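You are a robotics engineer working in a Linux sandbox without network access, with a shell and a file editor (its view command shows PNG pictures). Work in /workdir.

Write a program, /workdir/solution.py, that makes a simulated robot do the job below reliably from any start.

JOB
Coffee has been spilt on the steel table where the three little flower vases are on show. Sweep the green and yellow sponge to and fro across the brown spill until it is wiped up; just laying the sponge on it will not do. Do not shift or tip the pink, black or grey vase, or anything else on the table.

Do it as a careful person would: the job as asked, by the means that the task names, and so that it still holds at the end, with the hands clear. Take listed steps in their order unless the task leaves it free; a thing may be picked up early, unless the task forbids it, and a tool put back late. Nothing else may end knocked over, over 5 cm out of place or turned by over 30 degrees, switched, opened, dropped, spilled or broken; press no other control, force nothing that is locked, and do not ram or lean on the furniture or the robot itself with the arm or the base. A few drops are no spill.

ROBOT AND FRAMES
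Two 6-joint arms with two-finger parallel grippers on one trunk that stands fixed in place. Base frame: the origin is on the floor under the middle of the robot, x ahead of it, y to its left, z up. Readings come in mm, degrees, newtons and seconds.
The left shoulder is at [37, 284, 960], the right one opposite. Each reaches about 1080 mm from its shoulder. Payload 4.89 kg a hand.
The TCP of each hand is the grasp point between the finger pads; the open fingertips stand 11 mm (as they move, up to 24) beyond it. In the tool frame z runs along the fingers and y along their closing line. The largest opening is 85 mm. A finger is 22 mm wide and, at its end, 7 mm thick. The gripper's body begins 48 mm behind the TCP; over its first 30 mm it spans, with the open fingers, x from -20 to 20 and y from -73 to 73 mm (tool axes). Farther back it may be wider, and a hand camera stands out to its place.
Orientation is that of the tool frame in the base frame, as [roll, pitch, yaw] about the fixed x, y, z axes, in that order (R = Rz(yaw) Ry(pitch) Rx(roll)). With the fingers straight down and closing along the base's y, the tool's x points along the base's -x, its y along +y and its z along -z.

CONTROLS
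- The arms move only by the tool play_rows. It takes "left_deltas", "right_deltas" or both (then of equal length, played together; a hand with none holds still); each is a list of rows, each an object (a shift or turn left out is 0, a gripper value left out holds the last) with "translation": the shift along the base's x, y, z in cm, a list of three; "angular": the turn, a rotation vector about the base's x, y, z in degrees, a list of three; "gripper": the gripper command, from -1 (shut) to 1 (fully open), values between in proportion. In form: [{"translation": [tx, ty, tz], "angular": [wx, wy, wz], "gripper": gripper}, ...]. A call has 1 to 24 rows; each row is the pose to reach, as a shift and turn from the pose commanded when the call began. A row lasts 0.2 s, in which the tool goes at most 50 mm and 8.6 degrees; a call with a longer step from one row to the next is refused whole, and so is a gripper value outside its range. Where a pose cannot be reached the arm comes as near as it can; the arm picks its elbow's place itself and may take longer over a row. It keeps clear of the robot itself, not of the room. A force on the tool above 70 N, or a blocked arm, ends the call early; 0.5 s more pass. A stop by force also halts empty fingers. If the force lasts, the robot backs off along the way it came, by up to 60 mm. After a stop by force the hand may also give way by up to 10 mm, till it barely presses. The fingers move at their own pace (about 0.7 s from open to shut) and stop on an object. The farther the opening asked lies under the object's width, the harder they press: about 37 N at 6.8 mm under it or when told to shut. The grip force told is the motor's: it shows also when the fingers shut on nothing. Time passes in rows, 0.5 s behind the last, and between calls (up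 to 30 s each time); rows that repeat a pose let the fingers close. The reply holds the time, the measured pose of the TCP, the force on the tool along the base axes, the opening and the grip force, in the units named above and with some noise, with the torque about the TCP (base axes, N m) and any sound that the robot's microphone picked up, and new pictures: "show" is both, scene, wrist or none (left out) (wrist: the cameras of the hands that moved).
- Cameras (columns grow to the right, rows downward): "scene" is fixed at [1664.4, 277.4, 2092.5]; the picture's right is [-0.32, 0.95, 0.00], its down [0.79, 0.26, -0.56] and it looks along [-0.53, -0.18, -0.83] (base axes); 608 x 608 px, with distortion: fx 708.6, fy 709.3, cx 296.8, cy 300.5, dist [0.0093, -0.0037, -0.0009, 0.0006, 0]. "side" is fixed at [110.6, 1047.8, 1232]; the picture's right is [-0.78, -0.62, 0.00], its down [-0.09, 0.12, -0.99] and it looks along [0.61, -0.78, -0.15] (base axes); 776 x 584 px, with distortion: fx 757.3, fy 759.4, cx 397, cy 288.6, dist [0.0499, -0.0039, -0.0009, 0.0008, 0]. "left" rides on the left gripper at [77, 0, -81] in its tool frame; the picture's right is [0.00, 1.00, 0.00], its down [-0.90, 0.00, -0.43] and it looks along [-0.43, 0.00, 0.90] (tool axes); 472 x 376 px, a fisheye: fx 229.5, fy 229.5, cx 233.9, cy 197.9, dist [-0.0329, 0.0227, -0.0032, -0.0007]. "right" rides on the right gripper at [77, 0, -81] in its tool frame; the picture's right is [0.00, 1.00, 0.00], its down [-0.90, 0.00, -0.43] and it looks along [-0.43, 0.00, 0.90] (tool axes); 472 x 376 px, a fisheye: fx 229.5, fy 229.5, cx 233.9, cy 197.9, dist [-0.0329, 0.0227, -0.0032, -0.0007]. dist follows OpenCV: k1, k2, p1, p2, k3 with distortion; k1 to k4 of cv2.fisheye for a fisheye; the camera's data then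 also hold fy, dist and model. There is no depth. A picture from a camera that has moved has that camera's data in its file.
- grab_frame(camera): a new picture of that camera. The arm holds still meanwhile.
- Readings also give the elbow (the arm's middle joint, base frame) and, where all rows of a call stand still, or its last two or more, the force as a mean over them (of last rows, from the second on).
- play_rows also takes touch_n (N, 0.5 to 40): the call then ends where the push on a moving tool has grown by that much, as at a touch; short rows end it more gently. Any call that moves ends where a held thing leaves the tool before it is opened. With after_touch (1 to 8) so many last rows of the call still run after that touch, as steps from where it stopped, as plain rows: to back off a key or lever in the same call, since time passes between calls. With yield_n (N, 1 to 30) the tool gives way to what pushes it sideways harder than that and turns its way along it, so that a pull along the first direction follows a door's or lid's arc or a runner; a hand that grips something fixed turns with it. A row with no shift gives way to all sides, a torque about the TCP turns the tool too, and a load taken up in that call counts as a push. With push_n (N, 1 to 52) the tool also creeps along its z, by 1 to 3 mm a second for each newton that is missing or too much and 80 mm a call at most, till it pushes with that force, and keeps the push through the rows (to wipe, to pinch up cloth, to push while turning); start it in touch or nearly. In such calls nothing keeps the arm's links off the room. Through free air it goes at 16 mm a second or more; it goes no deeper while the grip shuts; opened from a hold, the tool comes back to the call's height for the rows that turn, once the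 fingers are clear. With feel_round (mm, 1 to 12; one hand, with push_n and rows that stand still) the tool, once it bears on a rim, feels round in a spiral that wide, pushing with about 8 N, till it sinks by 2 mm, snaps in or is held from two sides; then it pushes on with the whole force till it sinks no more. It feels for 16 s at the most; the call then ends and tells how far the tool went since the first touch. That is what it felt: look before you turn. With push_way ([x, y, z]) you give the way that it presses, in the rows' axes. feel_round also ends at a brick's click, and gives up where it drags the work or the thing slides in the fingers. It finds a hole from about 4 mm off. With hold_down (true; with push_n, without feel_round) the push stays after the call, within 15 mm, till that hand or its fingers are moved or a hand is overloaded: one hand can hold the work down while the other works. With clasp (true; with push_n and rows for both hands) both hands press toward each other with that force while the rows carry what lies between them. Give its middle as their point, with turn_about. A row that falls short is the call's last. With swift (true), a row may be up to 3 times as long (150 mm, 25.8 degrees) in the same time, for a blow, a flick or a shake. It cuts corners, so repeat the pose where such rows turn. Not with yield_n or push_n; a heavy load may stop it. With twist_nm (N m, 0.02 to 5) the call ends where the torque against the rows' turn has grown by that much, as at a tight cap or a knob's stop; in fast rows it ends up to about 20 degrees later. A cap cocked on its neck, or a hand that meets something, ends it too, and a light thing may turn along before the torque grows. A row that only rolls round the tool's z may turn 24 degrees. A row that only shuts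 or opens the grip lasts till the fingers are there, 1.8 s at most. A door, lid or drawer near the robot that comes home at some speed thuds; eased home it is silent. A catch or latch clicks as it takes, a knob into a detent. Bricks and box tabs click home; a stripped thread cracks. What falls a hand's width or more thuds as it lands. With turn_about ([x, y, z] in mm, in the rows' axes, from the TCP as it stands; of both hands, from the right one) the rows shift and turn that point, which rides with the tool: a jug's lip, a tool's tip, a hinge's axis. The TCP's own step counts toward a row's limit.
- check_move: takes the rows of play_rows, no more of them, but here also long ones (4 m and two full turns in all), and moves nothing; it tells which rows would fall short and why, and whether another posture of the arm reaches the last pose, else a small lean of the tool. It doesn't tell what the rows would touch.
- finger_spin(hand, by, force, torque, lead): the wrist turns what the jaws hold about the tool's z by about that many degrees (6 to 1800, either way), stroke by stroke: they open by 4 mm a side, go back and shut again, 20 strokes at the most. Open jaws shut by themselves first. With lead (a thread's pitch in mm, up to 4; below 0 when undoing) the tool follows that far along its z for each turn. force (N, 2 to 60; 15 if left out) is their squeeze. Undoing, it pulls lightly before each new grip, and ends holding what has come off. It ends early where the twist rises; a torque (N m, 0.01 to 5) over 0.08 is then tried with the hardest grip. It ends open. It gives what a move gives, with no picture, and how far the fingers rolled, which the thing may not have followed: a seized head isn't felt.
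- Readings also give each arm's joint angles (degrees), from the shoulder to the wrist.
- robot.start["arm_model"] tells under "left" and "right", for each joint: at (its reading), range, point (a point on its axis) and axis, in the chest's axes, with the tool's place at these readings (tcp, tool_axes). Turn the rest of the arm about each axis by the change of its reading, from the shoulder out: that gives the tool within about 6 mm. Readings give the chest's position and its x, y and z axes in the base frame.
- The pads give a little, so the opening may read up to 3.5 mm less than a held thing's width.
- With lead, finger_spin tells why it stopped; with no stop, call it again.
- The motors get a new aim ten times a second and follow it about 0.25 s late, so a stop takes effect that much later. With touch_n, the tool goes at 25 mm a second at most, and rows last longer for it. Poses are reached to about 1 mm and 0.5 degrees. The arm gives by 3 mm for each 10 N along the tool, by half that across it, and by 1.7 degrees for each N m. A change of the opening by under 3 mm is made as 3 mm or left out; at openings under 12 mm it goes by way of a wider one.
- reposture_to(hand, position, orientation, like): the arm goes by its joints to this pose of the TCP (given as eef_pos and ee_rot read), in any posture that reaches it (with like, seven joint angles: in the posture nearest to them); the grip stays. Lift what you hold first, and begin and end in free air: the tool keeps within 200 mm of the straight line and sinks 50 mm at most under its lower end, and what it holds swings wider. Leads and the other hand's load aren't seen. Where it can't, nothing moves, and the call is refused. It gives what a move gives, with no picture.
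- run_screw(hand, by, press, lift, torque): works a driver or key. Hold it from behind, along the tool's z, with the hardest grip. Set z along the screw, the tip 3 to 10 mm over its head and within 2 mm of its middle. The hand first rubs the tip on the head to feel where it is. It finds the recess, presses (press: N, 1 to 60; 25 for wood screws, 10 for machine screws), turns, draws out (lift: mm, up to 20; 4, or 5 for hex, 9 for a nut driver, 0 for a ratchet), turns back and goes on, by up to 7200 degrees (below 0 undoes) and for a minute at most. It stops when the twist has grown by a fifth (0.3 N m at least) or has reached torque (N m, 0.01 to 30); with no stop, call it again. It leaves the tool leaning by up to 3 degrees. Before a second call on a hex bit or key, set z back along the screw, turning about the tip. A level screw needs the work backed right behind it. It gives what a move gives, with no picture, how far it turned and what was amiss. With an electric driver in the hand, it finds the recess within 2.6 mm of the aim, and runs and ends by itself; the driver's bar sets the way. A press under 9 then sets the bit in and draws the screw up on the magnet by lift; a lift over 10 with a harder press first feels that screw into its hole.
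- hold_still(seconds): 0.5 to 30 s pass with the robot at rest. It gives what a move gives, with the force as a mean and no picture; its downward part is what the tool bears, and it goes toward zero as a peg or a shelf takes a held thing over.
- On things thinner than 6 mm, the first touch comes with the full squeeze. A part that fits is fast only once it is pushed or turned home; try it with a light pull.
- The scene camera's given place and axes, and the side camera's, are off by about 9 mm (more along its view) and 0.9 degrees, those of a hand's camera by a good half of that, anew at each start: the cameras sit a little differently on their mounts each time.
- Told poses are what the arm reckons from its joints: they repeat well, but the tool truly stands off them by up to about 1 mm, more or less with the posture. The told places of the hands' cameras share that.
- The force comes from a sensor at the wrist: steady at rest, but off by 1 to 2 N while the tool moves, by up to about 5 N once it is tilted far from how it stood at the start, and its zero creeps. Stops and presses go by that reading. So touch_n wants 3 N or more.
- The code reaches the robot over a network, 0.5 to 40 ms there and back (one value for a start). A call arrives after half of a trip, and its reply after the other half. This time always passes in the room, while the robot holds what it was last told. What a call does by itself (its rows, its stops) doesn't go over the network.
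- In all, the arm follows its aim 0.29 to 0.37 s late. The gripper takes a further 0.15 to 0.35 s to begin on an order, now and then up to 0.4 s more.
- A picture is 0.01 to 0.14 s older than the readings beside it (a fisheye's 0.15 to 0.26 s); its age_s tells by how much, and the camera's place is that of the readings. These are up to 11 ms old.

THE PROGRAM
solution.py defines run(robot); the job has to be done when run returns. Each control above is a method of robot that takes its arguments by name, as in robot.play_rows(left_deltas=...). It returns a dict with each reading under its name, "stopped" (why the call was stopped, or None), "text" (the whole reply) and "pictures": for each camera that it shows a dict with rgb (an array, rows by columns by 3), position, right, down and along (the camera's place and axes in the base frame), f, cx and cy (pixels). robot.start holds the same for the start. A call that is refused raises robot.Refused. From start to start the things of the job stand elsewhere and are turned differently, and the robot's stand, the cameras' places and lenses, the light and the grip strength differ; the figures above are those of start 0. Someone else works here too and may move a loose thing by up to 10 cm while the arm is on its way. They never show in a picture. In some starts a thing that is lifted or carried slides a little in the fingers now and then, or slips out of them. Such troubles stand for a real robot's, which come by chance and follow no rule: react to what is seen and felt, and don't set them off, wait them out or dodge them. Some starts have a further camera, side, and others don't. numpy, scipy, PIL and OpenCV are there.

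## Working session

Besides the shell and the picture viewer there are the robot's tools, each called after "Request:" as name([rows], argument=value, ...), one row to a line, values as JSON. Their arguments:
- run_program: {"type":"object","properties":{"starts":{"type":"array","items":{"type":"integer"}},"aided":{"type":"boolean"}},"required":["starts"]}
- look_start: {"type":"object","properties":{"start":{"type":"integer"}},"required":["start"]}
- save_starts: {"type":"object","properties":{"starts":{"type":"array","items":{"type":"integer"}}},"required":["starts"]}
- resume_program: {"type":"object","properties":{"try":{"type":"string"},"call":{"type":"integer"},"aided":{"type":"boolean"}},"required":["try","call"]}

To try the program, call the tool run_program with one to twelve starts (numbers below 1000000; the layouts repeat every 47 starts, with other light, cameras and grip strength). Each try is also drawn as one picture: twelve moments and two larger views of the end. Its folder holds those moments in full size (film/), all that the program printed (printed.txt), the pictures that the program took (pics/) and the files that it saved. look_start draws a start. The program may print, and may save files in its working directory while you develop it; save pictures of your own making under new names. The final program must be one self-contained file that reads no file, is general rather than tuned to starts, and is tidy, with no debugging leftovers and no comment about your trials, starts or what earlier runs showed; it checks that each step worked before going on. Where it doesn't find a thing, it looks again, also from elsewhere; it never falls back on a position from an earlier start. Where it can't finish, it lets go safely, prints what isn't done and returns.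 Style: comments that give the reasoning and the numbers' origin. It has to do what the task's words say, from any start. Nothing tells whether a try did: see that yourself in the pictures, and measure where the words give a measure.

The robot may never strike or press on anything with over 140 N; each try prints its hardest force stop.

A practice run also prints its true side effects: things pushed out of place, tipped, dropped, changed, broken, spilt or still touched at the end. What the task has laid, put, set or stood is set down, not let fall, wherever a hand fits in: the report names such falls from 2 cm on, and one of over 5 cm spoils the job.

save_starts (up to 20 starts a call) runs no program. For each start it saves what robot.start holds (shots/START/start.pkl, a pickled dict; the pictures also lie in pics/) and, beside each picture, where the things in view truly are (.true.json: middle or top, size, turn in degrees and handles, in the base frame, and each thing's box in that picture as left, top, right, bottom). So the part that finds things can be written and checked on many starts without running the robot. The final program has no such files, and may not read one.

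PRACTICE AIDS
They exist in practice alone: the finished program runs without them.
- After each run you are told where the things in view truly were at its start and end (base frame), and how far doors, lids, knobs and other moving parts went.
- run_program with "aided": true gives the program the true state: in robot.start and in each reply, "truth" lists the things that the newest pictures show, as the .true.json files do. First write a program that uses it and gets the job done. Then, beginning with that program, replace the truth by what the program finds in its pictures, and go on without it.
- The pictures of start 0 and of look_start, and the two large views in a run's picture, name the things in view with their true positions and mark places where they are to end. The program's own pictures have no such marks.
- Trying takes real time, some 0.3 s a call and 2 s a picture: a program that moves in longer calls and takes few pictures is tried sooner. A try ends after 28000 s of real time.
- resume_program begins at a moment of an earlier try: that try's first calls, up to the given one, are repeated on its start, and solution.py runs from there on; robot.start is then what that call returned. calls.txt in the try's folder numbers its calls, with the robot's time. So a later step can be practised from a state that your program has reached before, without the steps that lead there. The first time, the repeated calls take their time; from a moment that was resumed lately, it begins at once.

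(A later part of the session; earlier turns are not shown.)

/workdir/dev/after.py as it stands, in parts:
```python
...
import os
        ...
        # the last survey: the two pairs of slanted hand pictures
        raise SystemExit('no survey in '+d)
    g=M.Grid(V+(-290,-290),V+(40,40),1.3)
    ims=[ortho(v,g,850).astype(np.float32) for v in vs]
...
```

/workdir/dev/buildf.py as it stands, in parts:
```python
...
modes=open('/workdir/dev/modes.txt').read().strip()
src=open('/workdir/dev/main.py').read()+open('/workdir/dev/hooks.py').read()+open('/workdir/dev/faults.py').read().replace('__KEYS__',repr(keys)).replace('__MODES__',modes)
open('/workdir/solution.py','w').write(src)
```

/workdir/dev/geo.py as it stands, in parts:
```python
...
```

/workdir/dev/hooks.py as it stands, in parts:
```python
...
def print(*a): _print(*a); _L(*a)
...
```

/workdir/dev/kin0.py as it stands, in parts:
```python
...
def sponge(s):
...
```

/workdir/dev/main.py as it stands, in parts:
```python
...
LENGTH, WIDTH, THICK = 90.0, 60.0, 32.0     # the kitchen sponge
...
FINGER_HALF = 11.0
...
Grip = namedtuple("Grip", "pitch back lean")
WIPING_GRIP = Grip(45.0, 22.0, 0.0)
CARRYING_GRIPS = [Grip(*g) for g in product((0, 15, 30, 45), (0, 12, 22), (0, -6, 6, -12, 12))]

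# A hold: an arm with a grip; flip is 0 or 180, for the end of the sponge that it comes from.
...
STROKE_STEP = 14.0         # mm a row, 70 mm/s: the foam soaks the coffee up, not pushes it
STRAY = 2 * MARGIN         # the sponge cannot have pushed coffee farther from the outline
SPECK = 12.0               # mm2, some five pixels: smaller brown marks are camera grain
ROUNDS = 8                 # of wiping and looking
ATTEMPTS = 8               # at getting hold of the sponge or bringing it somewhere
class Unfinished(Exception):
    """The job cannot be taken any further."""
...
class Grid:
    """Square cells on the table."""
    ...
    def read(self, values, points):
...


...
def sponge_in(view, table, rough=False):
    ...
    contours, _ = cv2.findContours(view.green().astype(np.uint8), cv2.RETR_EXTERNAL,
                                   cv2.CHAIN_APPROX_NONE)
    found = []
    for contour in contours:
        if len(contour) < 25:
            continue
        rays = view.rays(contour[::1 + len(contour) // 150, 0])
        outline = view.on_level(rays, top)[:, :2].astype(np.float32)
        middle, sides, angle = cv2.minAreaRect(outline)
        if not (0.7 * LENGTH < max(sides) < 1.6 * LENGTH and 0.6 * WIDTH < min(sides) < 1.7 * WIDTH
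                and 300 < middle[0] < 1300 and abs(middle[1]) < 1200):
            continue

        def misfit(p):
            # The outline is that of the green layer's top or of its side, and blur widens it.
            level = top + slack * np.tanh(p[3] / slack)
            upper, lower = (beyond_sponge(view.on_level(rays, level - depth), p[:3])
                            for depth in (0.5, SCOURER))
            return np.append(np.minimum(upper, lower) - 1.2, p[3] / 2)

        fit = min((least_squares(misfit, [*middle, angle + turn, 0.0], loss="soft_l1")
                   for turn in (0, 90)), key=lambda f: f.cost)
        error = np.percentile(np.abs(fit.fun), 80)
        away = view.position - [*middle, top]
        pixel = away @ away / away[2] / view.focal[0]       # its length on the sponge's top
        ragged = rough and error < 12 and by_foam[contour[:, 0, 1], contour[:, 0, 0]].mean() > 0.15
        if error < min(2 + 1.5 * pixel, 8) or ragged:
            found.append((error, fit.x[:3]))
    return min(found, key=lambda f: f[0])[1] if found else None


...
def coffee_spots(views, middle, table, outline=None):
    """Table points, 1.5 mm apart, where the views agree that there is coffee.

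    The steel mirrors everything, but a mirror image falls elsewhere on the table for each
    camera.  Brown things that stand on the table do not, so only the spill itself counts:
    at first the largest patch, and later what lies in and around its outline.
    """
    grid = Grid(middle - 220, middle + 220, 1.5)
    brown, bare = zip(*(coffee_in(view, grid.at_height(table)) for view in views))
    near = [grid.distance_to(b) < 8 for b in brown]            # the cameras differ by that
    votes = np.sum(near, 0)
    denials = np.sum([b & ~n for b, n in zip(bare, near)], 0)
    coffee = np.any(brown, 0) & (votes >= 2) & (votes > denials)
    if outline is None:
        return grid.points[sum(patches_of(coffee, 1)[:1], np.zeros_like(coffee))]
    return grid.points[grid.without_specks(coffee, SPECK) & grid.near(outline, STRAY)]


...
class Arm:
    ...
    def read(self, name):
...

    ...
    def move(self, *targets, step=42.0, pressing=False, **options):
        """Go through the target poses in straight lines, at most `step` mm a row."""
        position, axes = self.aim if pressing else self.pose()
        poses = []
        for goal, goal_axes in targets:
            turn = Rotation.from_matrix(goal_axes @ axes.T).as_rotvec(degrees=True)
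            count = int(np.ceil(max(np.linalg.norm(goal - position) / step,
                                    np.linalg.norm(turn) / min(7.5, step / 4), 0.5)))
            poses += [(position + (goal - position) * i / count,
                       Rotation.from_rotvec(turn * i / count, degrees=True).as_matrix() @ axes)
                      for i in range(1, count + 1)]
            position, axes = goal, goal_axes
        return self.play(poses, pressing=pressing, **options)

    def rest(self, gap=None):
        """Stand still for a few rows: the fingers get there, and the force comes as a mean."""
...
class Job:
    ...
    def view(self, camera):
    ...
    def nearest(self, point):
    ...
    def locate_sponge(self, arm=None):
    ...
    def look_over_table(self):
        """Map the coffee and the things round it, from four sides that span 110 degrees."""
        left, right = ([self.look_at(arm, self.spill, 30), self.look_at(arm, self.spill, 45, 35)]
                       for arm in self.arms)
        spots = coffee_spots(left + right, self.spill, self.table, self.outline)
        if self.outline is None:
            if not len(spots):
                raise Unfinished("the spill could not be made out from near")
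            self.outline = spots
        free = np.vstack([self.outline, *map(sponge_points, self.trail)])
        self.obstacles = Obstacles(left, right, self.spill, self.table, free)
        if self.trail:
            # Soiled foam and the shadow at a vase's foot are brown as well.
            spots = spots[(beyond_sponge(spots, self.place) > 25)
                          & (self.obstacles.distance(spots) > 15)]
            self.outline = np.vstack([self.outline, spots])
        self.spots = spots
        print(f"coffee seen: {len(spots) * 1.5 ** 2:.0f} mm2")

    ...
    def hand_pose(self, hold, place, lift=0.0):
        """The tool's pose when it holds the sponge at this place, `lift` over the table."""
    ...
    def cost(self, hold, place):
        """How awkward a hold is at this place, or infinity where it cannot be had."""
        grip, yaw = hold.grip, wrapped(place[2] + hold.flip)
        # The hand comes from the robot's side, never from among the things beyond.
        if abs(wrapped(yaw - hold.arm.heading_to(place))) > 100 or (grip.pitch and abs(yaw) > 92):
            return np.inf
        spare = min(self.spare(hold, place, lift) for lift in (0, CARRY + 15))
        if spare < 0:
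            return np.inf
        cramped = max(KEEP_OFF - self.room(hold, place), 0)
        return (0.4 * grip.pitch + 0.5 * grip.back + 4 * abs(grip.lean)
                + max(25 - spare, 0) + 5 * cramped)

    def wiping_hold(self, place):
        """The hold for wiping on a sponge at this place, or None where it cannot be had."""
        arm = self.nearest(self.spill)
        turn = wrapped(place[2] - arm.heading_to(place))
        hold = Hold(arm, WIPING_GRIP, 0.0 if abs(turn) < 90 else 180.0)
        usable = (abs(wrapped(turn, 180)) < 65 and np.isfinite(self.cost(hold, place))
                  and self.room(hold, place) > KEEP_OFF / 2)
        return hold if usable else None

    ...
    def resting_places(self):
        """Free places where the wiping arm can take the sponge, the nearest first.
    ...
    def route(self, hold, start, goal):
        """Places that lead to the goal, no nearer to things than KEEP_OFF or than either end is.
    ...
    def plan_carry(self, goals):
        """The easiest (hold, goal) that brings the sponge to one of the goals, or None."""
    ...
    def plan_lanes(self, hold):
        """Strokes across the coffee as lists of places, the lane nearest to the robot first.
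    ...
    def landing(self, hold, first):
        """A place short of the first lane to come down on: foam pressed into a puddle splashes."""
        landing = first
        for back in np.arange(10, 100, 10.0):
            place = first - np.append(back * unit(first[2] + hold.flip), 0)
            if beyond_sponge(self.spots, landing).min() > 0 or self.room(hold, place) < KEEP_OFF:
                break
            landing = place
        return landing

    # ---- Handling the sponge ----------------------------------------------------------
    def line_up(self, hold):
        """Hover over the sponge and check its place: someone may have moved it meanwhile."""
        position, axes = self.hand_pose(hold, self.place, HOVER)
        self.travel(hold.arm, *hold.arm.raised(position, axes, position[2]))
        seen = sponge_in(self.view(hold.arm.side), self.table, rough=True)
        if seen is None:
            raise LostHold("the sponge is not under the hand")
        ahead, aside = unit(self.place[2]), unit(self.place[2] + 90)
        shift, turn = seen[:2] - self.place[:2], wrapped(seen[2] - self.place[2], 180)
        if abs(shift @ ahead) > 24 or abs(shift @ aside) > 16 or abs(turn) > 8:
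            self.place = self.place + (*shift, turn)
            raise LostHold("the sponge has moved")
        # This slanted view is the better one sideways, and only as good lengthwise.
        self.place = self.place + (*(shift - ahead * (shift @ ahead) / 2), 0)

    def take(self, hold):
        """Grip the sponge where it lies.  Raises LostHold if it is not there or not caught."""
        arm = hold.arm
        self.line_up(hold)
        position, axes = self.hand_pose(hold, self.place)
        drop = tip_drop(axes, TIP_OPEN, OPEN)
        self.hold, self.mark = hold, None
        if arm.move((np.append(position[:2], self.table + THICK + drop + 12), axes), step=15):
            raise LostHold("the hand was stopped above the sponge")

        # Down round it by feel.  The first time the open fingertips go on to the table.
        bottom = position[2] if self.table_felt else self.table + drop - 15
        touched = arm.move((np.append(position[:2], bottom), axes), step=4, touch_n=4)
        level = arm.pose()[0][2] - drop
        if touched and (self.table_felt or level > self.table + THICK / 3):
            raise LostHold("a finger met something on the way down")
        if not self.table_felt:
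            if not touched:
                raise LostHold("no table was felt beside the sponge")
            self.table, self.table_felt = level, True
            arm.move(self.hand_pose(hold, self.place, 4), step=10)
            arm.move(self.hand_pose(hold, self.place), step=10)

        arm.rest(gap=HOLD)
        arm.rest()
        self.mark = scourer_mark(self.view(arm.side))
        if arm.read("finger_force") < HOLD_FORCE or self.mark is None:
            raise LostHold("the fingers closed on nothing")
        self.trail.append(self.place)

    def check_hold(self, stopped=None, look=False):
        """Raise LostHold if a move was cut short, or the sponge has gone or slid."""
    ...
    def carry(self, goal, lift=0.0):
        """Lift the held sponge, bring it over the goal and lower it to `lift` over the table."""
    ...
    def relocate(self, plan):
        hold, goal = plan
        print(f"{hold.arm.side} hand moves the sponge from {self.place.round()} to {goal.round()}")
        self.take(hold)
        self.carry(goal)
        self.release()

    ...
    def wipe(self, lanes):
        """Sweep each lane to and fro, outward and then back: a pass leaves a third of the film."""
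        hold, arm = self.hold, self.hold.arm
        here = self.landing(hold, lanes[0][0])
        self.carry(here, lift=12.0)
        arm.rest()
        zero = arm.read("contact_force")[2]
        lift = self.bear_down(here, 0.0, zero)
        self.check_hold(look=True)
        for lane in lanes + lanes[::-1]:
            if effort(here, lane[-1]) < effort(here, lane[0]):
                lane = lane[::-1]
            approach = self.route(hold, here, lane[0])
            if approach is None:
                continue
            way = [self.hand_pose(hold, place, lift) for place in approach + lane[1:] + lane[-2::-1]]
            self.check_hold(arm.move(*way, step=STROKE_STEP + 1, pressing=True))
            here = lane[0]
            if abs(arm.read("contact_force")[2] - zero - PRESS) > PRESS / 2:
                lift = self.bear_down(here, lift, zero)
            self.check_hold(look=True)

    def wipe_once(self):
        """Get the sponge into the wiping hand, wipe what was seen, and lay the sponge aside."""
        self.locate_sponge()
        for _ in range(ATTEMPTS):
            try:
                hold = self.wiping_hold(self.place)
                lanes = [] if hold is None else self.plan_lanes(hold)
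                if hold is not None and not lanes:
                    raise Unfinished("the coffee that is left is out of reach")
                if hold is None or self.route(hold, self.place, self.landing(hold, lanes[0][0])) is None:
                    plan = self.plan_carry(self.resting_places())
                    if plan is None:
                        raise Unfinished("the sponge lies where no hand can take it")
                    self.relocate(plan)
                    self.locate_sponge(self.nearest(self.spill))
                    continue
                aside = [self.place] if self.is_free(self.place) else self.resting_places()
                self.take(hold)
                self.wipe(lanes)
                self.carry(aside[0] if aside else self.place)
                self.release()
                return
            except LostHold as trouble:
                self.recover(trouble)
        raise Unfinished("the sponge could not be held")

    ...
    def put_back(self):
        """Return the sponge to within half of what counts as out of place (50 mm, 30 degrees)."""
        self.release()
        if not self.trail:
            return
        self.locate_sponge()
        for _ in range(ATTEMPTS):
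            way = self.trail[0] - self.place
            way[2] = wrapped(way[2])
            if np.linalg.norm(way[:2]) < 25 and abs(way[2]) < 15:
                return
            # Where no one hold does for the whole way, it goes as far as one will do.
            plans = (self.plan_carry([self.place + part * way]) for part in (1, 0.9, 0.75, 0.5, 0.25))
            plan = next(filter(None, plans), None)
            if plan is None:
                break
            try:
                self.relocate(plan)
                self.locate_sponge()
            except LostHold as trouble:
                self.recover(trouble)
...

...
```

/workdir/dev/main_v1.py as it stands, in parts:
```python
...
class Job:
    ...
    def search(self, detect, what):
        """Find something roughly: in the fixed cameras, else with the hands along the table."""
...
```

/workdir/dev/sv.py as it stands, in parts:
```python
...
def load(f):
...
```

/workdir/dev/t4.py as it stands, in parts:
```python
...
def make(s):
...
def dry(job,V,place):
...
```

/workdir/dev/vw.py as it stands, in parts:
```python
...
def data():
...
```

```bash
cd /workdir/dev; cp main.py main_v2.py; python - <<'E'
s=open('main.py').read()
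def rep(a,b):
    global s
    assert s.count(a)==1,(s.count(a),a)
    s=s.replace(a,b)

rep('''SPECK = 12.0               # mm2, some five pixels: smaller brown marks are camera grain
''','''CELL = 1.5                 # of the coffee's map: about a pixel of a hand's camera
SPECK = 12.0               # mm2, some five pixels: smaller brown marks are camera grain
''')
rep('''"""Table points, 1.5 mm apart, where the views agree that there is coffee.''','''"""Table points, a CELL apart, where the views agree that there is coffee.''')
rep('''    grid = Grid(middle - 220, middle + 220, 1.5)
''','''    grid = Grid(middle - 220, middle + 220, CELL)
''')
rep('''{len(spots) * 1.5 ** 2:.0f}''','''{len(spots) * CELL ** 2:.0f}''')
rep('''        middle, sides, angle = cv2.minAreaRect(outline)
        if not''','''        middle, sides, angle = cv2.minAreaRect(outline)
        # Only a patch of about its size, about within the arms' range, is worth a fit.
        if not''')
rep('''        error = np.percentile(np.abs(fit.fun), 80)
        away = view.position - [*middle, top]
        pixel = away @ away / away[2] / view.focal[0]       # its length on the sponge's top
''','''        # Four fifths of the outline must fit to 2 mm and the blur of a pixel and a half.
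        error = np.percentile(np.abs(fit.fun), 80)
        away = view.position - [*middle, top]
        pixel = away @ away / away[2] / view.focal[0]       # its length on the sponge's top
''')
rep('''        """Go through the target poses in straight lines, at most `step` mm a row."""
''','''        """Go through the target poses in straight lines, at most `step` mm a row.

        42 mm and 7.5 degrees leave a margin under the limits of a row (50 mm, 8.6 degrees).
        """
''')
rep('''        """How awkward a hold is at this place, or infinity where it cannot be had."""
''','''        """How awkward a hold is at this place, or infinity where it cannot be had.

        An upright grip at the sponge's middle is the surest.  The weights put room first,
        then spare reach; a sideways lean, which lifts one finger, is the last resort.
        """
''')
rep('''        """The hold for wiping on a sponge at this place, or None where it cannot be had."""
''','''        """The hold for wiping on a sponge at this place, or None where it cannot be had.

        The leaning hand has to point away from its arm, to within 65 degrees.
        """
''')
rep('''        if abs(shift @ ahead) > 24 or''','''        # Two cameras' mounts can differ by this much; more is a real move.
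        if abs(shift @ ahead) > 24 or''')
rep('''        # Down round it by feel.  The first time the open fingertips go on to the table.
''','''        # Down round it by feel (4 N: just over the force sensor's error).  The first time,
        # the open fingertips go on to the table, to learn its height.
''')
rep('''        hold, goal = plan
        print(f"{hold.arm.side} hand moves the sponge from {self.place.round()} to {goal.round()}")
        self.take(hold)''','''        hold, goal = plan
        self.take(hold)''')
rep('''            way = [self.hand_pose(hold, place, lift) for place in approach + lane[1:] + lane[-2::-1]]
            self.check_hold(arm.move(*way, step=STROKE_STEP + 1, pressing=True))
''','''            stroke = approach + lane[1:] + lane[-2::-1]
            poses = (self.hand_pose(hold, place, lift) for place in stroke)
            self.check_hold(arm.move(*poses, step=STROKE_STEP + 1, pressing=True))
''')
rep('''        self.carry(here, lift=12.0)
        arm.rest()
''','''        self.carry(here, lift=12.0)         # still in free air, to take the force's zero
        arm.rest()
''')
rep('''                hold = self.wiping_hold(self.place)
                lanes = [] if hold is None else self.plan_lanes(hold)
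                if hold is not None and not lanes:
                    raise Unfinished("the coffee that is left is out of reach")
                if hold is None or self.route(hold, self.place, self.landing(hold, lanes[0][0])) is None:
                    plan = self.plan_carry(self.resting_places())
                    if plan is None:
                        raise Unfinished("the sponge lies where no hand can take it")
                    self.relocate(plan)
                    self.locate_sponge(self.nearest(self.spill))
                    continue
                aside''','''                hold, lanes = self.plan_wipe()
                if hold is None:
                    plan = self.plan_carry(self.resting_places())
                    if plan is None:
                        raise Unfinished("the sponge lies where no hand can take it")
                    self.relocate(plan)
                    self.locate_sponge(self.nearest(self.spill))
                    continue
                aside''')
rep('''    # ---- Handling the sponge ---''','''    def plan_wipe(self):
        """The hold and lanes for wiping; the hold is None if the sponge has to be moved first."""
        hold = self.wiping_hold(self.place)
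        if hold is None:
            return None, []
        lanes = self.plan_lanes(hold)
        if not lanes:
            raise Unfinished("the coffee that is left is out of reach")
        if self.route(hold, self.place, self.landing(hold, lanes[0][0])) is None:
            return None, []
        return hold, lanes

    # ---- Handling the sponge ---''')
rep('''            plans = (self.plan_carry([self.place + part * way]) for part in (1, 0.9, 0.75, 0.5, 0.25))
            plan = next(filter(None, plans), None)
''','''            goals = (self.place + part * way for part in (1, 0.9, 0.75, 0.5, 0.25))
            plan = next(filter(None, (self.plan_carry([goal]) for goal in goals)), None)
''')
open('main.py','w').write(s)
h=open('hooks.py').read()
h+='''_rl=Job.relocate
def _rel(self,plan):
    print(f"{plan[0].arm.side} hand moves the sponge from {self.place.round()} to {plan[1].round()}"); return _rl(self,plan)
Job.relocate=_rel
'''
open('hooks.py','w').write(h)
E
awk 'length>100{print FILENAME": "FNR": "length}' main.py; python -c "import main"; sed -n 632,965p main.py
```

```text
        """
        arm = self.nearest(self.spill)
        turn = wrapped(place[2] - arm.heading_to(place))
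        hold = Hold(arm, WIPING_GRIP, 0.0 if abs(turn) < 90 else 180.0)
        usable = (abs(wrapped(turn, 180)) < 65 and np.isfinite(self.cost(hold, place))
                  and self.room(hold, place) > KEEP_OFF / 2)
        return hold if usable else None

    def is_free(self, place):
        """Whether the sponge can lie here: off other things, and not hiding any of the spill."""
        return (self.obstacles.distance(sponge_points(place)).min() > 1.5 * KEEP_OFF
                and beyond_sponge(self.outline[::5], place).min() > 1.5 * MARGIN)

    def resting_places(self):
        """Free places where the wiping arm can take the sponge, the nearest first.

        None lies nearer to the robot than the sponge or the spill did: so far there is table.
        """
        wiper = self.nearest(self.spill)
        front = min(self.outline[:, 0].min(), *(p[0] for p in [self.place, *self.trail]))
        places = []
        for x, y, turn in product(np.arange(front, self.spill[0], 30),
                                  self.spill[1] + np.arange(-330, 331, 30), (-30, 0, 30)):
            yaw = wiper.heading_to(np.array([x, y])) + turn
            place = np.array([x, y, self.place[2] + wrapped(yaw - self.place[2], 180)])
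            hold = self.wiping_hold(place)
            # 25 mm of spare reach allow for the sponge not landing just there.
            if hold is not None and self.is_free(place) and self.spare(hold, place) > 25:
                places.append(place)
        return sorted(places, key=lambda place: effort(self.place, place))

    def route(self, hold, start, goal):
        """Places that lead to the goal, no nearer to things than KEEP_OFF or than either end is.

        The way is straight, or else the farther end is left or entered from the robot's side.
        Returns None where neither will do.
        """
        least = min(KEEP_OFF, self.room(hold, start), self.room(hold, goal)) - 4
        near, far = sorted((start, goal), key=lambda place: place[0])
        middle, corner = (start + goal) / 2, np.array([near[0], far[1], far[2]])
        for bend in (0.0, 0.5, 1.0):
            via = middle + bend * (corner - middle)
            way = steps(start, via, 20) + steps(via, goal, 20)
            if all(self.room(hold, place) >= least for place in way):
                return way
        return None

    def plan_carry(self, goals):
        """The easiest (hold, goal) that brings the sponge to one of the goals, or None."""
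        holds = [Hold(*h) for h in product(self.arms, CARRYING_GRIPS, (0.0, 180.0))]
        takes = sorted(((self.cost(h, self.place), h) for h in holds), key=lambda t: t[0])
        best, best_cost = None, np.inf
        for goal in goals:
            way = 0.2 * effort(self.place, goal)
            for taking, hold in takes:
                if taking + way >= best_cost:
                    break
                total = max(taking, self.cost(hold, goal)) + way
                if total < best_cost and self.route(hold, self.place, goal) is not None:
                    best, best_cost = (hold, goal), total
        return best

    def plan_lanes(self, hold):
        """Strokes across the coffee as lists of places, the lane nearest to the robot first.

        The sponge points away from the arm, for reach, and sweeps sideways, so that the drag
        bears on the fingers' faces.  A lane bends back where reach or room runs out.
        """
        heading = hold.arm.heading_to(self.spots.mean(0))
        ahead, aside = unit(heading), unit(heading + 90)
        yaw = self.place[2] + wrapped(heading - hold.flip - self.place[2])
        depth, side = self.spots @ ahead, self.spots @ aside

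        def settle(u, v):
            for back in np.arange(0, LANE_SPACING + 10, 2.0):
                place = np.append((u - back) * ahead + v * aside, yaw)
                if self.spare(hold, place) >= 0 and self.room(hold, place) >= KEEP_OFF:
                    return place
            return None

        near, far = depth.min() - MARGIN + LENGTH / 2, depth.max() + MARGIN - LENGTH / 2
        if far < near:
            near = far = (near + far) / 2
        lanes = []
        for u in np.linspace(near, far, 1 + int(np.ceil((far - near) / LANE_SPACING))):
            met = side[np.abs(depth - u) < LENGTH / 2]
            if not len(met):
                continue
            # At least a sponge's width of stroke, and the margin beyond the coffee.
            middle = (met.min() + met.max()) / 2
            half = max(np.ptp(met) / 2 + MARGIN - WIDTH / 2, WIDTH / 2)
            count = 1 + int(np.ceil(2 * half / STROKE_STEP))
            lane = [settle(u, v) for v in np.linspace(middle - half, middle + half, count)]
            for usable in patches_of([place is not None for place in lane], 2)[:1]:
                lanes.append(list(compress(lane, usable)))
        return lanes

    def landing(self, hold, first):
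        """A place short of the first lane to come down on: foam pressed into a puddle splashes."""
        landing = first
        for back in np.arange(10, 100, 10.0):
            place = first - np.append(back * unit(first[2] + hold.flip), 0)
            if beyond_sponge(self.spots, landing).min() > 0 or self.room(hold, place) < KEEP_OFF:
                break
            landing = place
        return landing

    def plan_wipe(self):
        """The hold and lanes for wiping; the hold is None if the sponge has to be moved first."""
        hold = self.wiping_hold(self.place)
        if hold is None:
            return None, []
        lanes = self.plan_lanes(hold)
        if not lanes:
            raise Unfinished("the coffee that is left is out of reach")
        if self.route(hold, self.place, self.landing(hold, lanes[0][0])) is None:
            return None, []
        return hold, lanes

    # ---- Handling the sponge ----------------------------------------------------------
    def line_up(self, hold):
        """Hover over the sponge and check its place: someone may have moved it meanwhile."""
        position, axes = self.hand_pose(hold, self.place, HOVER)
        self.travel(hold.arm, *hold.arm.raised(position, axes, position[2]))
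        seen = sponge_in(self.view(hold.arm.side), self.table, rough=True)
        if seen is None:
            raise LostHold("the sponge is not under the hand")
        ahead, aside = unit(self.place[2]), unit(self.place[2] + 90)
        shift, turn = seen[:2] - self.place[:2], wrapped(seen[2] - self.place[2], 180)
        # Two cameras' mounts can differ by this much; more is a real move.
        if abs(shift @ ahead) > 24 or abs(shift @ aside) > 16 or abs(turn) > 8:
            self.place = self.place + (*shift, turn)
            raise LostHold("the sponge has moved")
        # This slanted view is the better one sideways, and only as good lengthwise.
        self.place = self.place + (*(shift - ahead * (shift @ ahead) / 2), 0)

    def take(self, hold):
        """Grip the sponge where it lies.  Raises LostHold if it is not there or not caught."""
        arm = hold.arm
        self.line_up(hold)
        position, axes = self.hand_pose(hold, self.place)
        drop = tip_drop(axes, TIP_OPEN, OPEN)
        self.hold, self.mark = hold, None
        if arm.move((np.append(position[:2], self.table + THICK + drop + 12), axes), step=15):
            raise LostHold("the hand was stopped above the sponge")

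        # Down round it by feel (4 N: just over the force sensor's error).  The first time,
        # the open fingertips go on to the table, to learn its height.
        bottom = position[2] if self.table_felt else self.table + drop - 15
        touched = arm.move((np.append(position[:2], bottom), axes), step=4, touch_n=4)
        level = arm.pose()[0][2] - drop
        if touched and (self.table_felt or level > self.table + THICK / 3):
            raise LostHold("a finger met something on the way down")
        if not self.table_felt:
            if not touched:
                raise LostHold("no table was felt beside the sponge")
            self.table, self.table_felt = level, True
            arm.move(self.hand_pose(hold, self.place, 4), step=10)
            arm.move(self.hand_pose(hold, self.place), step=10)

        arm.rest(gap=HOLD)
        arm.rest()
        self.mark = scourer_mark(self.view(arm.side))
        if arm.read("finger_force") < HOLD_FORCE or self.mark is None:
            raise LostHold("the fingers closed on nothing")
        self.trail.append(self.place)

    def check_hold(self, stopped=None, look=False):
        """Raise LostHold if a move was cut short, or the sponge has gone or slid."""
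        arm = self.hold.arm
        if stopped:
            raise LostHold(stopped)
        if arm.read("finger_force") < HOLD_FORCE:
            raise LostHold("the grip force is gone")
        if look:
            # 25 pixels are some 8 mm at the sponge's near end.
            mark = scourer_mark(self.view(arm.side))
            if mark is None or np.abs(mark - self.mark).max() > 25:
                raise LostHold("the sponge has slid in the fingers")

    def held_place(self):
        """Where the sponge is, going by the hand that holds it."""
        position, axes = self.hold.arm.pose()
        yaw = heading_of(axes[:, 1]) - 90
        return np.append(position[:2] + self.hold.grip.back * unit(yaw),
                         self.place[2] + wrapped(yaw - self.hold.flip - self.place[2]))

    def carry(self, goal, lift=0.0):
        """Lift the held sponge, bring it over the goal and lower it to `lift` over the table."""
        hold, start = self.hold, self.held_place()
        way = self.route(hold, start, goal)
        if way is None:
            raise LostHold("there is no clear way with this hold")
        self.check_hold(hold.arm.move(self.hand_pose(hold, start, CARRY), step=10))
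        self.check_hold(hold.arm.move(*(self.hand_pose(hold, p, CARRY) for p in way), step=24))
        self.check_hold(hold.arm.move(self.hand_pose(hold, goal, lift), step=8))

    def release(self):
        """Set down what the hand holds, if anything, open it and lift it off."""
        if self.hold is None:
            return
        arm = self.hold.arm
        self.place = self.held_place()
        position, axes = self.hand_pose(self.hold, self.place)
        if arm.read("finger_force") >= HOLD_FORCE and arm.pose()[0][2] > position[2] + 4:
            arm.move((position, axes), step=4, touch_n=6)
        arm.rest(gap=OPEN)
        self.hold = None
        position, axes = arm.pose()
        arm.move(arm.raised(position, axes, position[2] + 40), step=14)

    def relocate(self, plan):
        hold, goal = plan
        self.take(hold)
        self.carry(goal)
        self.release()

    def recover(self, trouble):
        print(f"taking the sponge anew: {trouble}")
        self.release()
        self.locate_sponge()

    # ---- Wiping -----------------------------------------------------------------------
    def bear_down(self, place, lift, zero):
        """The height at which the sponge presses with PRESS newtons, found from `lift` on."""
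        arm = self.hold.arm
        for _ in range(4):
            pose = self.hand_pose(self.hold, place, lift)
            self.check_hold(arm.move(*[pose] * 4, step=6, pressing=True))
            missing = PRESS - (arm.read("contact_force")[2] - zero)
            tips = TIP_CLEARANCE + lift + arm.pose()[0][2] - pose[0][2]
            lower = min(missing * GIVE, tips - 2.0)         # the fingertips stay off the steel
            if abs(lower) < 1.0:
                break
            lift -= np.clip(lower, -4, 4)
        if missing > PRESS - 1.5:
            raise LostHold("the sponge does not bear on the table")
        return lift

    def wipe(self, lanes):
        """Sweep each lane to and fro, outward and then back: a pass leaves a third of the film."""
        hold, arm = self.hold, self.hold.arm
        here = self.landing(hold, lanes[0][0])
        self.carry(here, lift=12.0)         # still in free air, to take the force's zero
        arm.rest()
        zero = arm.read("contact_force")[2]
        lift = self.bear_down(here, 0.0, zero)
        self.check_hold(look=True)
        for lane in lanes + lanes[::-1]:
            if effort(here, lane[-1]) < effort(here, lane[0]):
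                lane = lane[::-1]
            approach = self.route(hold, here, lane[0])
            if approach is None:
                continue
            stroke = approach + lane[1:] + lane[-2::-1]
            poses = (self.hand_pose(hold, place, lift) for place in stroke)
            self.check_hold(arm.move(*poses, step=STROKE_STEP + 1, pressing=True))
            here = lane[0]
            if abs(arm.read("contact_force")[2] - zero - PRESS) > PRESS / 2:
                lift = self.bear_down(here, lift, zero)
            self.check_hold(look=True)

    def wipe_once(self):
        """Get the sponge into the wiping hand, wipe what was seen, and lay the sponge aside."""
        self.locate_sponge()
        for _ in range(ATTEMPTS):
            try:
                hold, lanes = self.plan_wipe()
                if hold is None:
                    plan = self.plan_carry(self.resting_places())
                    if plan is None:
                        raise Unfinished("the sponge lies where no hand can take it")
                    self.relocate(plan)
                    self.locate_sponge(self.nearest(self.spill))
                    continue
                aside = [self.place] if self.is_free(self.place) else self.resting_places()
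                self.take(hold)
                self.wipe(lanes)
                self.carry(aside[0] if aside else self.place)
                self.release()
                return
            except LostHold as trouble:
                self.recover(trouble)
        raise Unfinished("the sponge could not be held")

    def clean(self):
        """Wipe and look again until no coffee is seen."""
        self.spill = self.find(spill_in, "the spill")
        self.look_over_table()
        self.spill = self.spots.mean(0)
        for _ in range(ROUNDS):
            self.wipe_once()
            self.look_over_table()
            if not len(self.spots):
                return
        raise Unfinished("some coffee is left")

    def put_back(self):
        """Return the sponge to within half of what counts as out of place (50 mm, 30 degrees)."""
        self.release()
        if not self.trail:
            return
        self.locate_sponge()
        for _ in range(ATTEMPTS):
            way = self.trail[0] - self.place
            way[2] = wrapped(way[2])
            if np.linalg.norm(way[:2]) < 25 and abs(way[2]) < 15:
                return
            # Where no one hold does for the whole way, it goes as far as one will do.
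            goals = (self.place + part * way for part in (1, 0.9, 0.75, 0.5, 0.25))
            plan = next(filter(None, (self.plan_carry([goal]) for goal in goals)), None)
            if plan is None:
                break
            try:
                self.relocate(plan)
                self.locate_sponge()
            except LostHold as trouble:
                self.recover(trouble)
        raise Unfinished("the sponge could not be put back")

    def withdraw(self):
        self.release()
        for arm in self.arms:
            self.park(arm)


def run(robot):
    job = Job(robot)
    for step, outcome in ((job.clean, "the coffee is wiped up"),
                          (job.put_back, "the sponge lies in its place"),
                          (job.withdraw, "the hands are clear")):
        try:
            step()
            print(outcome)
```

```bash
cd /workdir/dev; cat t5.py
```

```text
from t4 import *
from multiprocessing import Pool
def one(s):
    rng=np.random.default_rng(s); job,V=make(s); c,yaw=sponge(s%47); out=[]
    for k in range(25):
        p=np.array([*(c+M.unit(rng.uniform(0,360))*rng.uniform(40,100)),yaw+rng.uniform(-30,30)])
        if min(M.beyond_sponge(V+o,p)-r for o,r in THINGS)<25 or p[0]<V[0]-380: continue
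        hold,o,worst,lanes=dry(job,V,p); out.append((s,p.round(),hold is None,o,worst))
    return out
with Pool(8) as P: R_=sum(P.map(one,list(data())),[])
print(len(R_),'fail',sum(r[2] for r in R_))
for r in R_:
    if r[2] or r[4]<20: print(r)
```

```bash
cd /workdir/dev; cat t4.py
```

```text
from vw import *
from geo import load
from kin0 import sponge
import time
class R: pass
THINGS=[((0,0),31),((58,-220),22),((70,-415),45),((-133,317),90)]
def true_room(job,hold,place,V):
    pos,ax=job.hand_pose(hold,place); B=pos+M.HAND_BALLS[:,:3]@ax.T
    r=[]
    for o,rad in THINGS:
        c=V+o
        r.append(min(M.beyond_sponge(c,place)-rad,(np.linalg.norm(B[:,:2]-c,axis=1)-M.HAND_BALLS[:,3]-rad).min()))
    return min(r)
def make(s):
    r=R(); r.start=load(s%47); job=M.Job(r)
    vs,mid=get(s); V=V_of(s)
    job.spots=job.outline=M.coffee_spots(vs[1:],mid,850); job.spill=job.spots.mean(0)
    job.obstacles=M.Obstacles(vs[3:],vs[1:3],mid,850,job.outline)
    return job,V
def dry(job,V,place):
    job.place=place.copy(); job.trail=[]; out=''; worst=999
    hold=job.wiping_hold(job.place)
    if hold is None or job.route(hold,job.place,job.landing(hold,job.plan_lanes(hold)[0][0])) is None:
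        plan=job.plan_carry(job.resting_places())
        if plan is None: return None,'NO PLAN',0,None
        h,goal=plan; worst=min(true_room(job,h,p,V) for p in [job.place]+job.route(h,job.place,goal))
        out+=f'{h.arm.side[0]} {tuple(h.grip)} ->{goal.round()} spare {job.spare(h,job.place):.0f} '
        job.trail.append(job.place); job.place=goal; hold=job.wiping_hold(goal)
    lanes=job.plan_lanes(hold); land=job.landing(hold,lanes[0][0]); way=job.route(hold,job.place,land)
    if way is None: return None,'NO WAY',0,None
    worst=min(worst,min(true_room(job,hold,p,V) for p in [job.place]+way))
    return hold,out,worst,lanes
if __name__=='__main__':
    ims=[]
    for s in data():
        job,V=make(s); c,yaw=sponge(s%47); t=time.process_time()
        hold,out,worst,lanes=dry(job,V,np.array([*c,yaw]))
        t=time.process_time()-t
        lr=min(true_room(job,hold,p,V) for l in lanes for p in l)
        tip=V+(-32,-145); near=V+(-216,-175)
        cov=lambda q:min(M.beyond_sponge(q,p).max() for l in lanes for p in l)
        depth=np.min([M.beyond_sponge(job.spots,p) for l in lanes for p in l],0).max()
        print(s,c.round(),round(yaw),f'| carry room {worst:.0f} lanes {len(lanes)} room {lr:.0f} cover {depth:.0f} tip {cov(tip):.0f} near {cov(near):.0f} t {t:.1f} |',out)
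        g=job.obstacles.grid
        g2=M.Grid(V+(-450,-620),V+(150,200),2.5)
        d=job.obstacles.distance(g2.points.reshape(-1,2)).reshape(g2.points.shape[:2])
        im=np.zeros(d.shape+(3,),np.uint8)
        for l in lanes:
            for p in l: im[M.beyond_sponge(g2.points,p)<0]=(0,70,0)
        im[g2.near(job.spots,2)]=(170,100,0); im[d<2]=(255,0,255); im[M.beyond_sponge(g2.points,np.array([*c,yaw]))<0]=(200,200,0)
        for o,r in THINGS:
            p=(V+o-g2.low)/2.5; cv2.circle(im,(int(p[1]),int(p[0])),int(r/2.5),(255,255,255),1)
        im=up(im); cv2.putText(im,str(s),(5,200),0,0.6,(255,255,0),2); ims.append(im)
    Image.fromarray(np.vstack([np.hstack(ims[i:i+5]) for i in range(0,35,5)])).save('/tmp/a.png')
```

```bash
cd /workdir/dev; cat > t12.py <<'E'
from t4 import *
from multiprocessing import Pool
def one(s):
    rng=np.random.default_rng(s); job,V=make(s); c,yaw=sponge(s%47); out=[]
    hold,o,worst,lanes=dry(job,V,np.array([*c,yaw]))
    P=[l[i] for l in lanes[-3:] for i in (0,len(l)//2,-1)]
    for p in P:
        p=p+[*rng.uniform(-12,12,2),rng.uniform(-12,12)]
        h,o,worst,_=dry(job,V,p); 
        job.place=p; free=len(job.resting_places())
        out.append((s,(p[:2]-V).round(),V,h is None,o,round(worst),free))
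    return out
with Pool(2) as P: R_=sum(P.map(one,list(data())),[])
print(len(R_),'fail',sum(r[3] for r in R_),'moved first',sum(bool(r[4]) for r in R_),'least free',min(r[6] for r in R_))
for r in R_:
    if r[3] or r[5]<12: print(r)
E
time python t12.py
```

```text
324 fail 3 moved first 6 least free 62
(48, array([ -68., -158.]), array([1133.,  150.]), True, 'NO PLAN', 0, 86)
(48, array([ -54., -116.]), array([1133.,  150.]), True, 'NO PLAN', 0, 86)
(60, array([-64., -56.]), array([1083.,  150.]), False, 'l (30, 22, 0) ->[938. 208. -14.] spare 34 ', 8, 74)
(69, array([ -96., -224.]), array([1133.,  150.]), True, 'NO PLAN', 0, 62)
real	1m33.366s
user	2m48.926s
sys	0m0.862s
```

```bash
cd /workdir/dev; cp main.py main_v2b.py; python - <<'E'
s=open('main.py').read()
def rep(a,b):
    global s
    assert s.count(a)==1,(s.count(a),a)
    s=s.replace(a,b)
rep('''CARRYING_GRIPS = [Grip(*g) for g in product((0, 15, 30, 45), (0, 12, 22), (0, -6, 6, -12, 12))]
''','''CARRYING_GRIPS = [Grip(*grip) for grip in
                  product((0, 15, 30, 45), (0, 12, 22, 33), (0, -6, 6, -12, 12))]
''')
rep('''        An upright grip at the sponge's middle is the surest.  The weights put room first,
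        then spare reach; a sideways lean, which lifts one finger, is the last resort.
''','''        An upright grip at the sponge's middle is the surest.  The weights put room first,
        then spare reach.  The last resorts are a sideways lean, which lifts one finger, and
        a grip so near the end that the cameras' error of 10 mm may put a pad over the edge.
''')
rep('''        return (0.4 * grip.pitch + 0.5 * grip.back + 4 * abs(grip.lean)
                + max(25 - spare, 0) + 5 * cramped)''','''        overhang = max(grip.back + FINGER_HALF + 10 - LENGTH / 2, 0)
        return (0.4 * grip.pitch + 0.5 * grip.back + 4 * (abs(grip.lean) + overhang)
                + max(25 - spare, 0) + 5 * cramped)''')
open('main.py','w').write(s)
E
sed -i 's/Pool(8)/Pool(2)/' t5.py; time python t12.py; time python t5.py
```

```text
324 fail 0 moved first 6 least free 62
(60, array([-64., -56.]), array([1083.,  150.]), False, 'l (30, 22, 0) ->[938. 208. -14.] spare 34 ', 8, 74)
828 fail 11
(48, array([1073.,  -31.,  -27.]), True, 'NO PLAN', 0)
(48, array([1093.,  -31.,  -12.]), True, 'NO PLAN', 0)
(48, array([1109., -121.,  -27.]), True, 'NO PLAN', 0)
(48, array([1101.,  -35.,   -8.]), True, 'NO PLAN', 0)
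(48, array([1085.,    3.,  -31.]), True, 'NO PLAN', 0)
(75, array([1084.,  -59.,   -9.]), True, 'NO PLAN', 0)
(75, array([1071.,  -69.,  -38.]), True, 'NO PLAN', 0)
(75, array([1045., -107.,  -49.]), True, 'NO PLAN', 0)
(75, array([1091.,  -58.,  -33.]), True, 'NO PLAN', 0)
(75, array([1095.,  -32.,  -38.]), True, 'NO PLAN', 0)
(78, array([1020.,  -82.,  -79.]), True, 'NO PLAN', 0)
real	1m35.615s
user	2m55.828s
sys	0m0.700s

real	2m28.133s
user	4m42.181s
sys	0m0.661s
```

```bash
cd /workdir/dev; cp main.py ../solution.py; python - <<'E'
s=open('after.py').read()
s=s.replace("""        raise SystemExit('no survey in '+d)
""","""        allp=[f for f in sorted(glob.glob(d+'/pics/*.png')) if f.endswith(('left.png','right.png'))][2:]
        hi=[json.load(open(f[:-3]+'json'))['position'][2]>1085 for f in allp]
        idx=[i for i in range(len(allp)-3) if all(hi[i:i+4]) and [f[-8:-4] for f in allp[i:i+4]]==['left','left','ight','ight']]
        fs=idx; vs=[P.view(f) for f in allp[idx[-1]:idx[-1]+4]]
""")
open('after.py','w').write(s)
E
awk 'length>100' ../solution.py; grep -c pickle ../solution.py
```

```text
0
```

Request:
run_program(starts=[1001,2357,7919,15485,48611,104729,224737,350377,479909,611953,746773,882377])

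```text
start 1001: the program ran to its end; ended at 204 s after 111 calls; force stops 0; side effects: none; picture: runs/015_start1001/film.png
truly, at the start (base frame, mm): sponge middle [938.0, -99.0, 866.0]; bud vase middle [1133.0, 200.0, 917.0], turned 0.0 degrees; bud vase middle [1377.0, 120.0, 892.0], turned 0.0 degrees; bud vase middle [1396.0, 330.0, 925.0], turned 0.0 degrees
truly, at the end (base frame, mm): sponge middle [939.0, -101.0, 866.0]; bud vase middle [1133.0, 200.0, 917.0], turned 0.0 degrees; bud vase middle [1377.0, 120.0, 892.0], turned 0.0 degrees; bud vase middle [1396.0, 330.0, 925.0], turned 0.0 degrees
coffee seen: 14062 mm2
coffee seen: 0 mm2
the coffee is wiped up
the sponge lies in its place
the hands are clear

start 2357: the program ran to its end; ended at 148 s after 80 calls; force stops 0; side effects: none; picture: runs/015_start2357/film.png
truly, at the start (base frame, mm): sponge middle [709.0, -336.0, 866.0]; bud vase middle [1033.0, 150.0, 917.0], turned 0.0 degrees; bud vase middle [1277.0, 70.0, 892.0], turned 0.0 degrees; bud vase middle [1296.0, 280.0, 925.0], turned 0.0 degrees
truly, at the end (base frame, mm): sponge middle [704.0, -338.0, 866.0]; bud vase middle [1033.0, 150.0, 917.0], turned 0.0 degrees; bud vase middle [1277.0, 70.0, 892.0], turned 0.0 degrees; bud vase middle [1296.0, 280.0, 925.0], turned 0.0 degrees; saucepan lid middle [900.0, 467.0, 965.0], turned 90.0 degrees; saucepan middle [900.0, 550.0, 899.0], turned 90.0 degrees
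coffee seen: 14087 mm2
coffee seen: 0 mm2
the coffee is wiped up
the sponge lies in its place
the hands are clear

start 7919: the program ran to its end; ended at 199 s after 107 calls; force stops 0; side effects: none; picture: runs/015_start7919/film.png
truly, at the start (base frame, mm): sponge middle [841.0, -277.0, 866.0]; bud vase middle [1083.0, 200.0, 917.0], turned 0.0 degrees; bud vase middle [1327.0, 120.0, 892.0], turned 0.0 degrees; bud vase middle [1346.0, 330.0, 925.0], turned 0.0 degrees
truly, at the end (base frame, mm): sponge middle [840.0, -273.0, 866.0]; bud vase middle [1083.0, 200.0, 917.0], turned 0.0 degrees; bud vase middle [1327.0, 120.0, 892.0], turned 0.0 degrees; bud vase middle [1346.0, 330.0, 925.0], turned 0.0 degrees
coffee seen: 13149 mm2
coffee seen: 0 mm2
the coffee is wiped up
the sponge lies in its place
the hands are clear

start 15485: the program ran to its end; ended at 208 s after 110 calls; force stops 0; side effects: none; picture: runs/015_start15485/film.png
truly, at the start (base frame, mm): sponge middle [965.0, -124.0, 866.0]; bud vase middle [1133.0, 150.0, 917.0], turned 0.0 degrees; bud vase middle [1377.0, 70.0, 892.0], turned 0.0 degrees; bud vase middle [1396.0, 280.0, 925.0], turned 0.0 degrees
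truly, at the end (base frame, mm): sponge middle [961.0, -126.0, 866.0]; bud vase middle [1133.0, 150.0, 917.0], turned 0.0 degrees; bud vase middle [1377.0, 70.0, 892.0], turned 0.0 degrees; bud vase middle [1396.0, 280.0, 925.0], turned 0.0 degrees
coffee seen: 13702 mm2
coffee seen: 0 mm2
the coffee is wiped up
the sponge lies in its place
the hands are clear

start 48611: the program ran to its end; ended at 198 s after 109 calls; force stops 0; side effects: none; picture: runs/015_start48611/film.png
truly, at the start (base frame, mm): sponge middle [926.0, -322.0, 866.0]; bud vase middle [1083.0, 150.0, 917.0], turned 0.0 degrees; bud vase middle [1327.0, 70.0, 892.0], turned 0.0 degrees; bud vase middle [1346.0, 280.0, 925.0], turned 0.0 degrees
truly, at the end (base frame, mm): sponge middle [927.0, -322.0, 866.0]; bud vase middle [1083.0, 150.0, 917.0], turned 0.0 degrees; bud vase middle [1327.0, 70.0, 892.0], turned 0.0 degrees; bud vase middle [1346.0, 280.0, 925.0], turned 0.0 degrees
coffee seen: 13892 mm2
coffee seen: 0 mm2
the coffee is wiped up
the sponge lies in its place
the hands are clear

start 104729: the program ran to its end; ended at 194 s after 108 calls; force stops 0; side effects: none; picture: runs/015_start104729/film.png
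truly, at the start (base frame, mm): sponge middle [926.0, -322.0, 866.0]; bud vase middle [1083.0, 150.0, 917.0], turned 0.0 degrees; bud vase middle [1327.0, 70.0, 892.0], turned 0.0 degrees; bud vase middle [1346.0, 280.0, 925.0], turned 0.0 degrees
truly, at the end (base frame, mm): sponge middle [925.0, -322.0, 866.0]; bud vase middle [1083.0, 150.0, 917.0], turned 0.0 degrees; bud vase middle [1327.0, 70.0, 892.0], turned 0.0 degrees; bud vase middle [1346.0, 280.0, 925.0], turned 0.0 degrees
coffee seen: 14224 mm2
coffee seen: 0 mm2
the coffee is wiped up
the sponge lies in its place
the hands are clear

start 224737: the program ran to its end; ended at 147 s after 76 calls; force stops 0; side effects: none; picture: runs/015_start224737/film.png
truly, at the start (base frame, mm): sponge middle [836.0, -60.0, 866.0]; bud vase middle [1133.0, 200.0, 917.0], turned 0.0 degrees; bud vase middle [1377.0, 120.0, 892.0], turned 0.0 degrees; bud vase middle [1396.0, 330.0, 925.0], turned 0.0 degrees
truly, at the end (base frame, mm): sponge middle [835.0, -61.0, 866.0]; bud vase middle [1133.0, 200.0, 917.0], turned 0.0 degrees; bud vase middle [1377.0, 120.0, 892.0], turned 0.0 degrees; bud vase middle [1396.0, 330.0, 925.0], turned 0.0 degrees
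coffee seen: 12733 mm2
coffee seen: 0 mm2
the coffee is wiped up
the sponge lies in its place
the hands are clear

start 350377: the program ran to its end; ended at 203 s after 108 calls; force stops 0; side effects: none; picture: runs/015_start350377/film.png
truly, at the start (base frame, mm): sponge middle [912.0, -267.0, 866.0]; bud vase middle [1083.0, 250.0, 917.0], turned 0.0 degrees; bud vase middle [1327.0, 170.0, 892.0], turned 0.0 degrees; bud vase middle [1346.0, 380.0, 925.0], turned 0.0 degrees
truly, at the end (base frame, mm): sponge middle [916.0, -270.0, 866.0]; bud vase middle [1083.0, 250.0, 917.0], turned 0.0 degrees; bud vase middle [1327.0, 170.0, 892.0], turned 0.0 degrees; bud vase middle [1346.0, 380.0, 925.0], turned 0.0 degrees
coffee seen: 13720 mm2
coffee seen: 0 mm2
the coffee is wiped up
the sponge lies in its place
the hands are clear

start 479909: the program ran to its end; ended at 194 s after 104 calls; force stops 0; side effects: none; picture: runs/015_start479909/film.png
truly, at the start (base frame, mm): sponge middle [912.0, -267.0, 866.0]; bud vase middle [1083.0, 250.0, 917.0], turned 0.0 degrees; bud vase middle [1327.0, 170.0, 892.0], turned 0.0 degrees; bud vase middle [1346.0, 380.0, 925.0], turned 0.0 degrees
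truly, at the end (base frame, mm): sponge middle [913.0, -267.0, 866.0]; bud vase middle [1083.0, 250.0, 917.0], turned 0.0 degrees; bud vase middle [1327.0, 170.0, 892.0], turned 0.0 degrees; bud vase middle [1346.0, 380.0, 925.0], turned 0.0 degrees
coffee seen: 13329 mm2
coffee seen: 0 mm2
the coffee is wiped up
the sponge lies in its place
the hands are clear

start 611953: the program ran to its end; ended at 187 s after 105 calls; force stops 0; side effects: none; picture: runs/015_start611953/film.png
truly, at the start (base frame, mm): sponge middle [926.0, -322.0, 866.0]; bud vase middle [1083.0, 150.0, 917.0], turned 0.0 degrees; bud vase middle [1327.0, 70.0, 892.0], turned 0.0 degrees; bud vase middle [1346.0, 280.0, 925.0], turned 0.0 degrees
truly, at the end (base frame, mm): sponge middle [928.0, -316.0, 866.0]; bud vase middle [1083.0, 150.0, 917.0], turned 0.0 degrees; bud vase middle [1327.0, 70.0, 892.0], turned 0.0 degrees; bud vase middle [1346.0, 280.0, 925.0], turned 0.0 degrees
coffee seen: 13581 mm2
coffee seen: 0 mm2
the coffee is wiped up
the sponge lies in its place
the hands are clear

start 746773: the program ran to its end; ended at 194 s after 109 calls; force stops 0; side effects: none; picture: runs/015_start746773/film.png
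truly, at the start (base frame, mm): sponge middle [895.0, -308.0, 866.0]; bud vase middle [1133.0, 250.0, 917.0], turned 0.0 degrees; bud vase middle [1377.0, 170.0, 892.0], turned 0.0 degrees; bud vase middle [1396.0, 380.0, 925.0], turned 0.0 degrees
truly, at the end (base frame, mm): sponge middle [894.0, -311.0, 866.0]; bud vase middle [1133.0, 250.0, 917.0], turned 0.0 degrees; bud vase middle [1377.0, 170.0, 892.0], turned 0.0 degrees; bud vase middle [1396.0, 380.0, 925.0], turned 0.0 degrees
coffee seen: 13520 mm2
coffee seen: 0 mm2
the coffee is wiped up
the sponge lies in its place
the hands are clear

start 882377: the program ran to its end; ended at 207 s after 110 calls; force stops 0; side effects: none; picture: runs/015_start882377/film.png
truly, at the start (base frame, mm): sponge middle [926.0, -354.0, 866.0]; bud vase middle [1133.0, 200.0, 917.0], turned 0.0 degrees; bud vase middle [1377.0, 120.0, 892.0], turned 0.0 degrees; bud vase middle [1396.0, 330.0, 925.0], turned 0.0 degrees
truly, at the end (base frame, mm): sponge middle [927.0, -356.0, 866.0]; bud vase middle [1133.0, 200.0, 917.0], turned 0.0 degrees; bud vase middle [1377.0, 120.0, 892.0], turned 0.0 degrees; bud vase middle [1396.0, 330.0, 925.0], turned 0.0 degrees
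coffee seen: 13604 mm2
coffee seen: 0 mm2
the coffee is wiped up
the sponge lies in its place
the hands are clear
```

```bash
cd /workdir/dev; python after.py /tmp/a.png ../runs/015_*; ls ../runs/015_start1001/film | tr '\n' ' '; cat > ends.py <<'E'
import sys,glob,numpy as np,cv2,re
from PIL import Image
tiles=[]
for d in sys.argv[2:]:
    im=Image.open(d+'/film.png').convert('RGB'); 
    fs=sorted(glob.glob(d+'/film/*.png')) or sorted(glob.glob(d+'/film/*'))
    sc=[f for f in fs if 'scene' in f] or fs
    a,b=[np.array(Image.open(f).convert('RGB').resize((380,380),Image.LANCZOS)) for f in (d+'/pics/000_scene.png',sc[-1])]
    t=np.ascontiguousarray(np.hstack([a,b])); cv2.putText(t,re.search(r'start(\d+)',d).group(1),(5,20),0,0.7,(255,255,0),2); tiles.append(t)
Image.fromarray(np.vstack([np.hstack(tiles[i:i+2]) for i in range(0,len(tiles),2)])).save(sys.argv[1])
E
python ends.py /tmp/b.png $(ls -d ../runs/015_* | head -6); python ends.py /tmp/c.png $(ls -d ../runs/015_* | tail -6)
```

```text
00_0s.png 01_16s.png 02_22s.png 03_41s.png 04_59s.png 05_77s.png 06_88s.png 07_108s.png 08_127s.png 09_156s.png 10_175s.png 11_204s.png 
```

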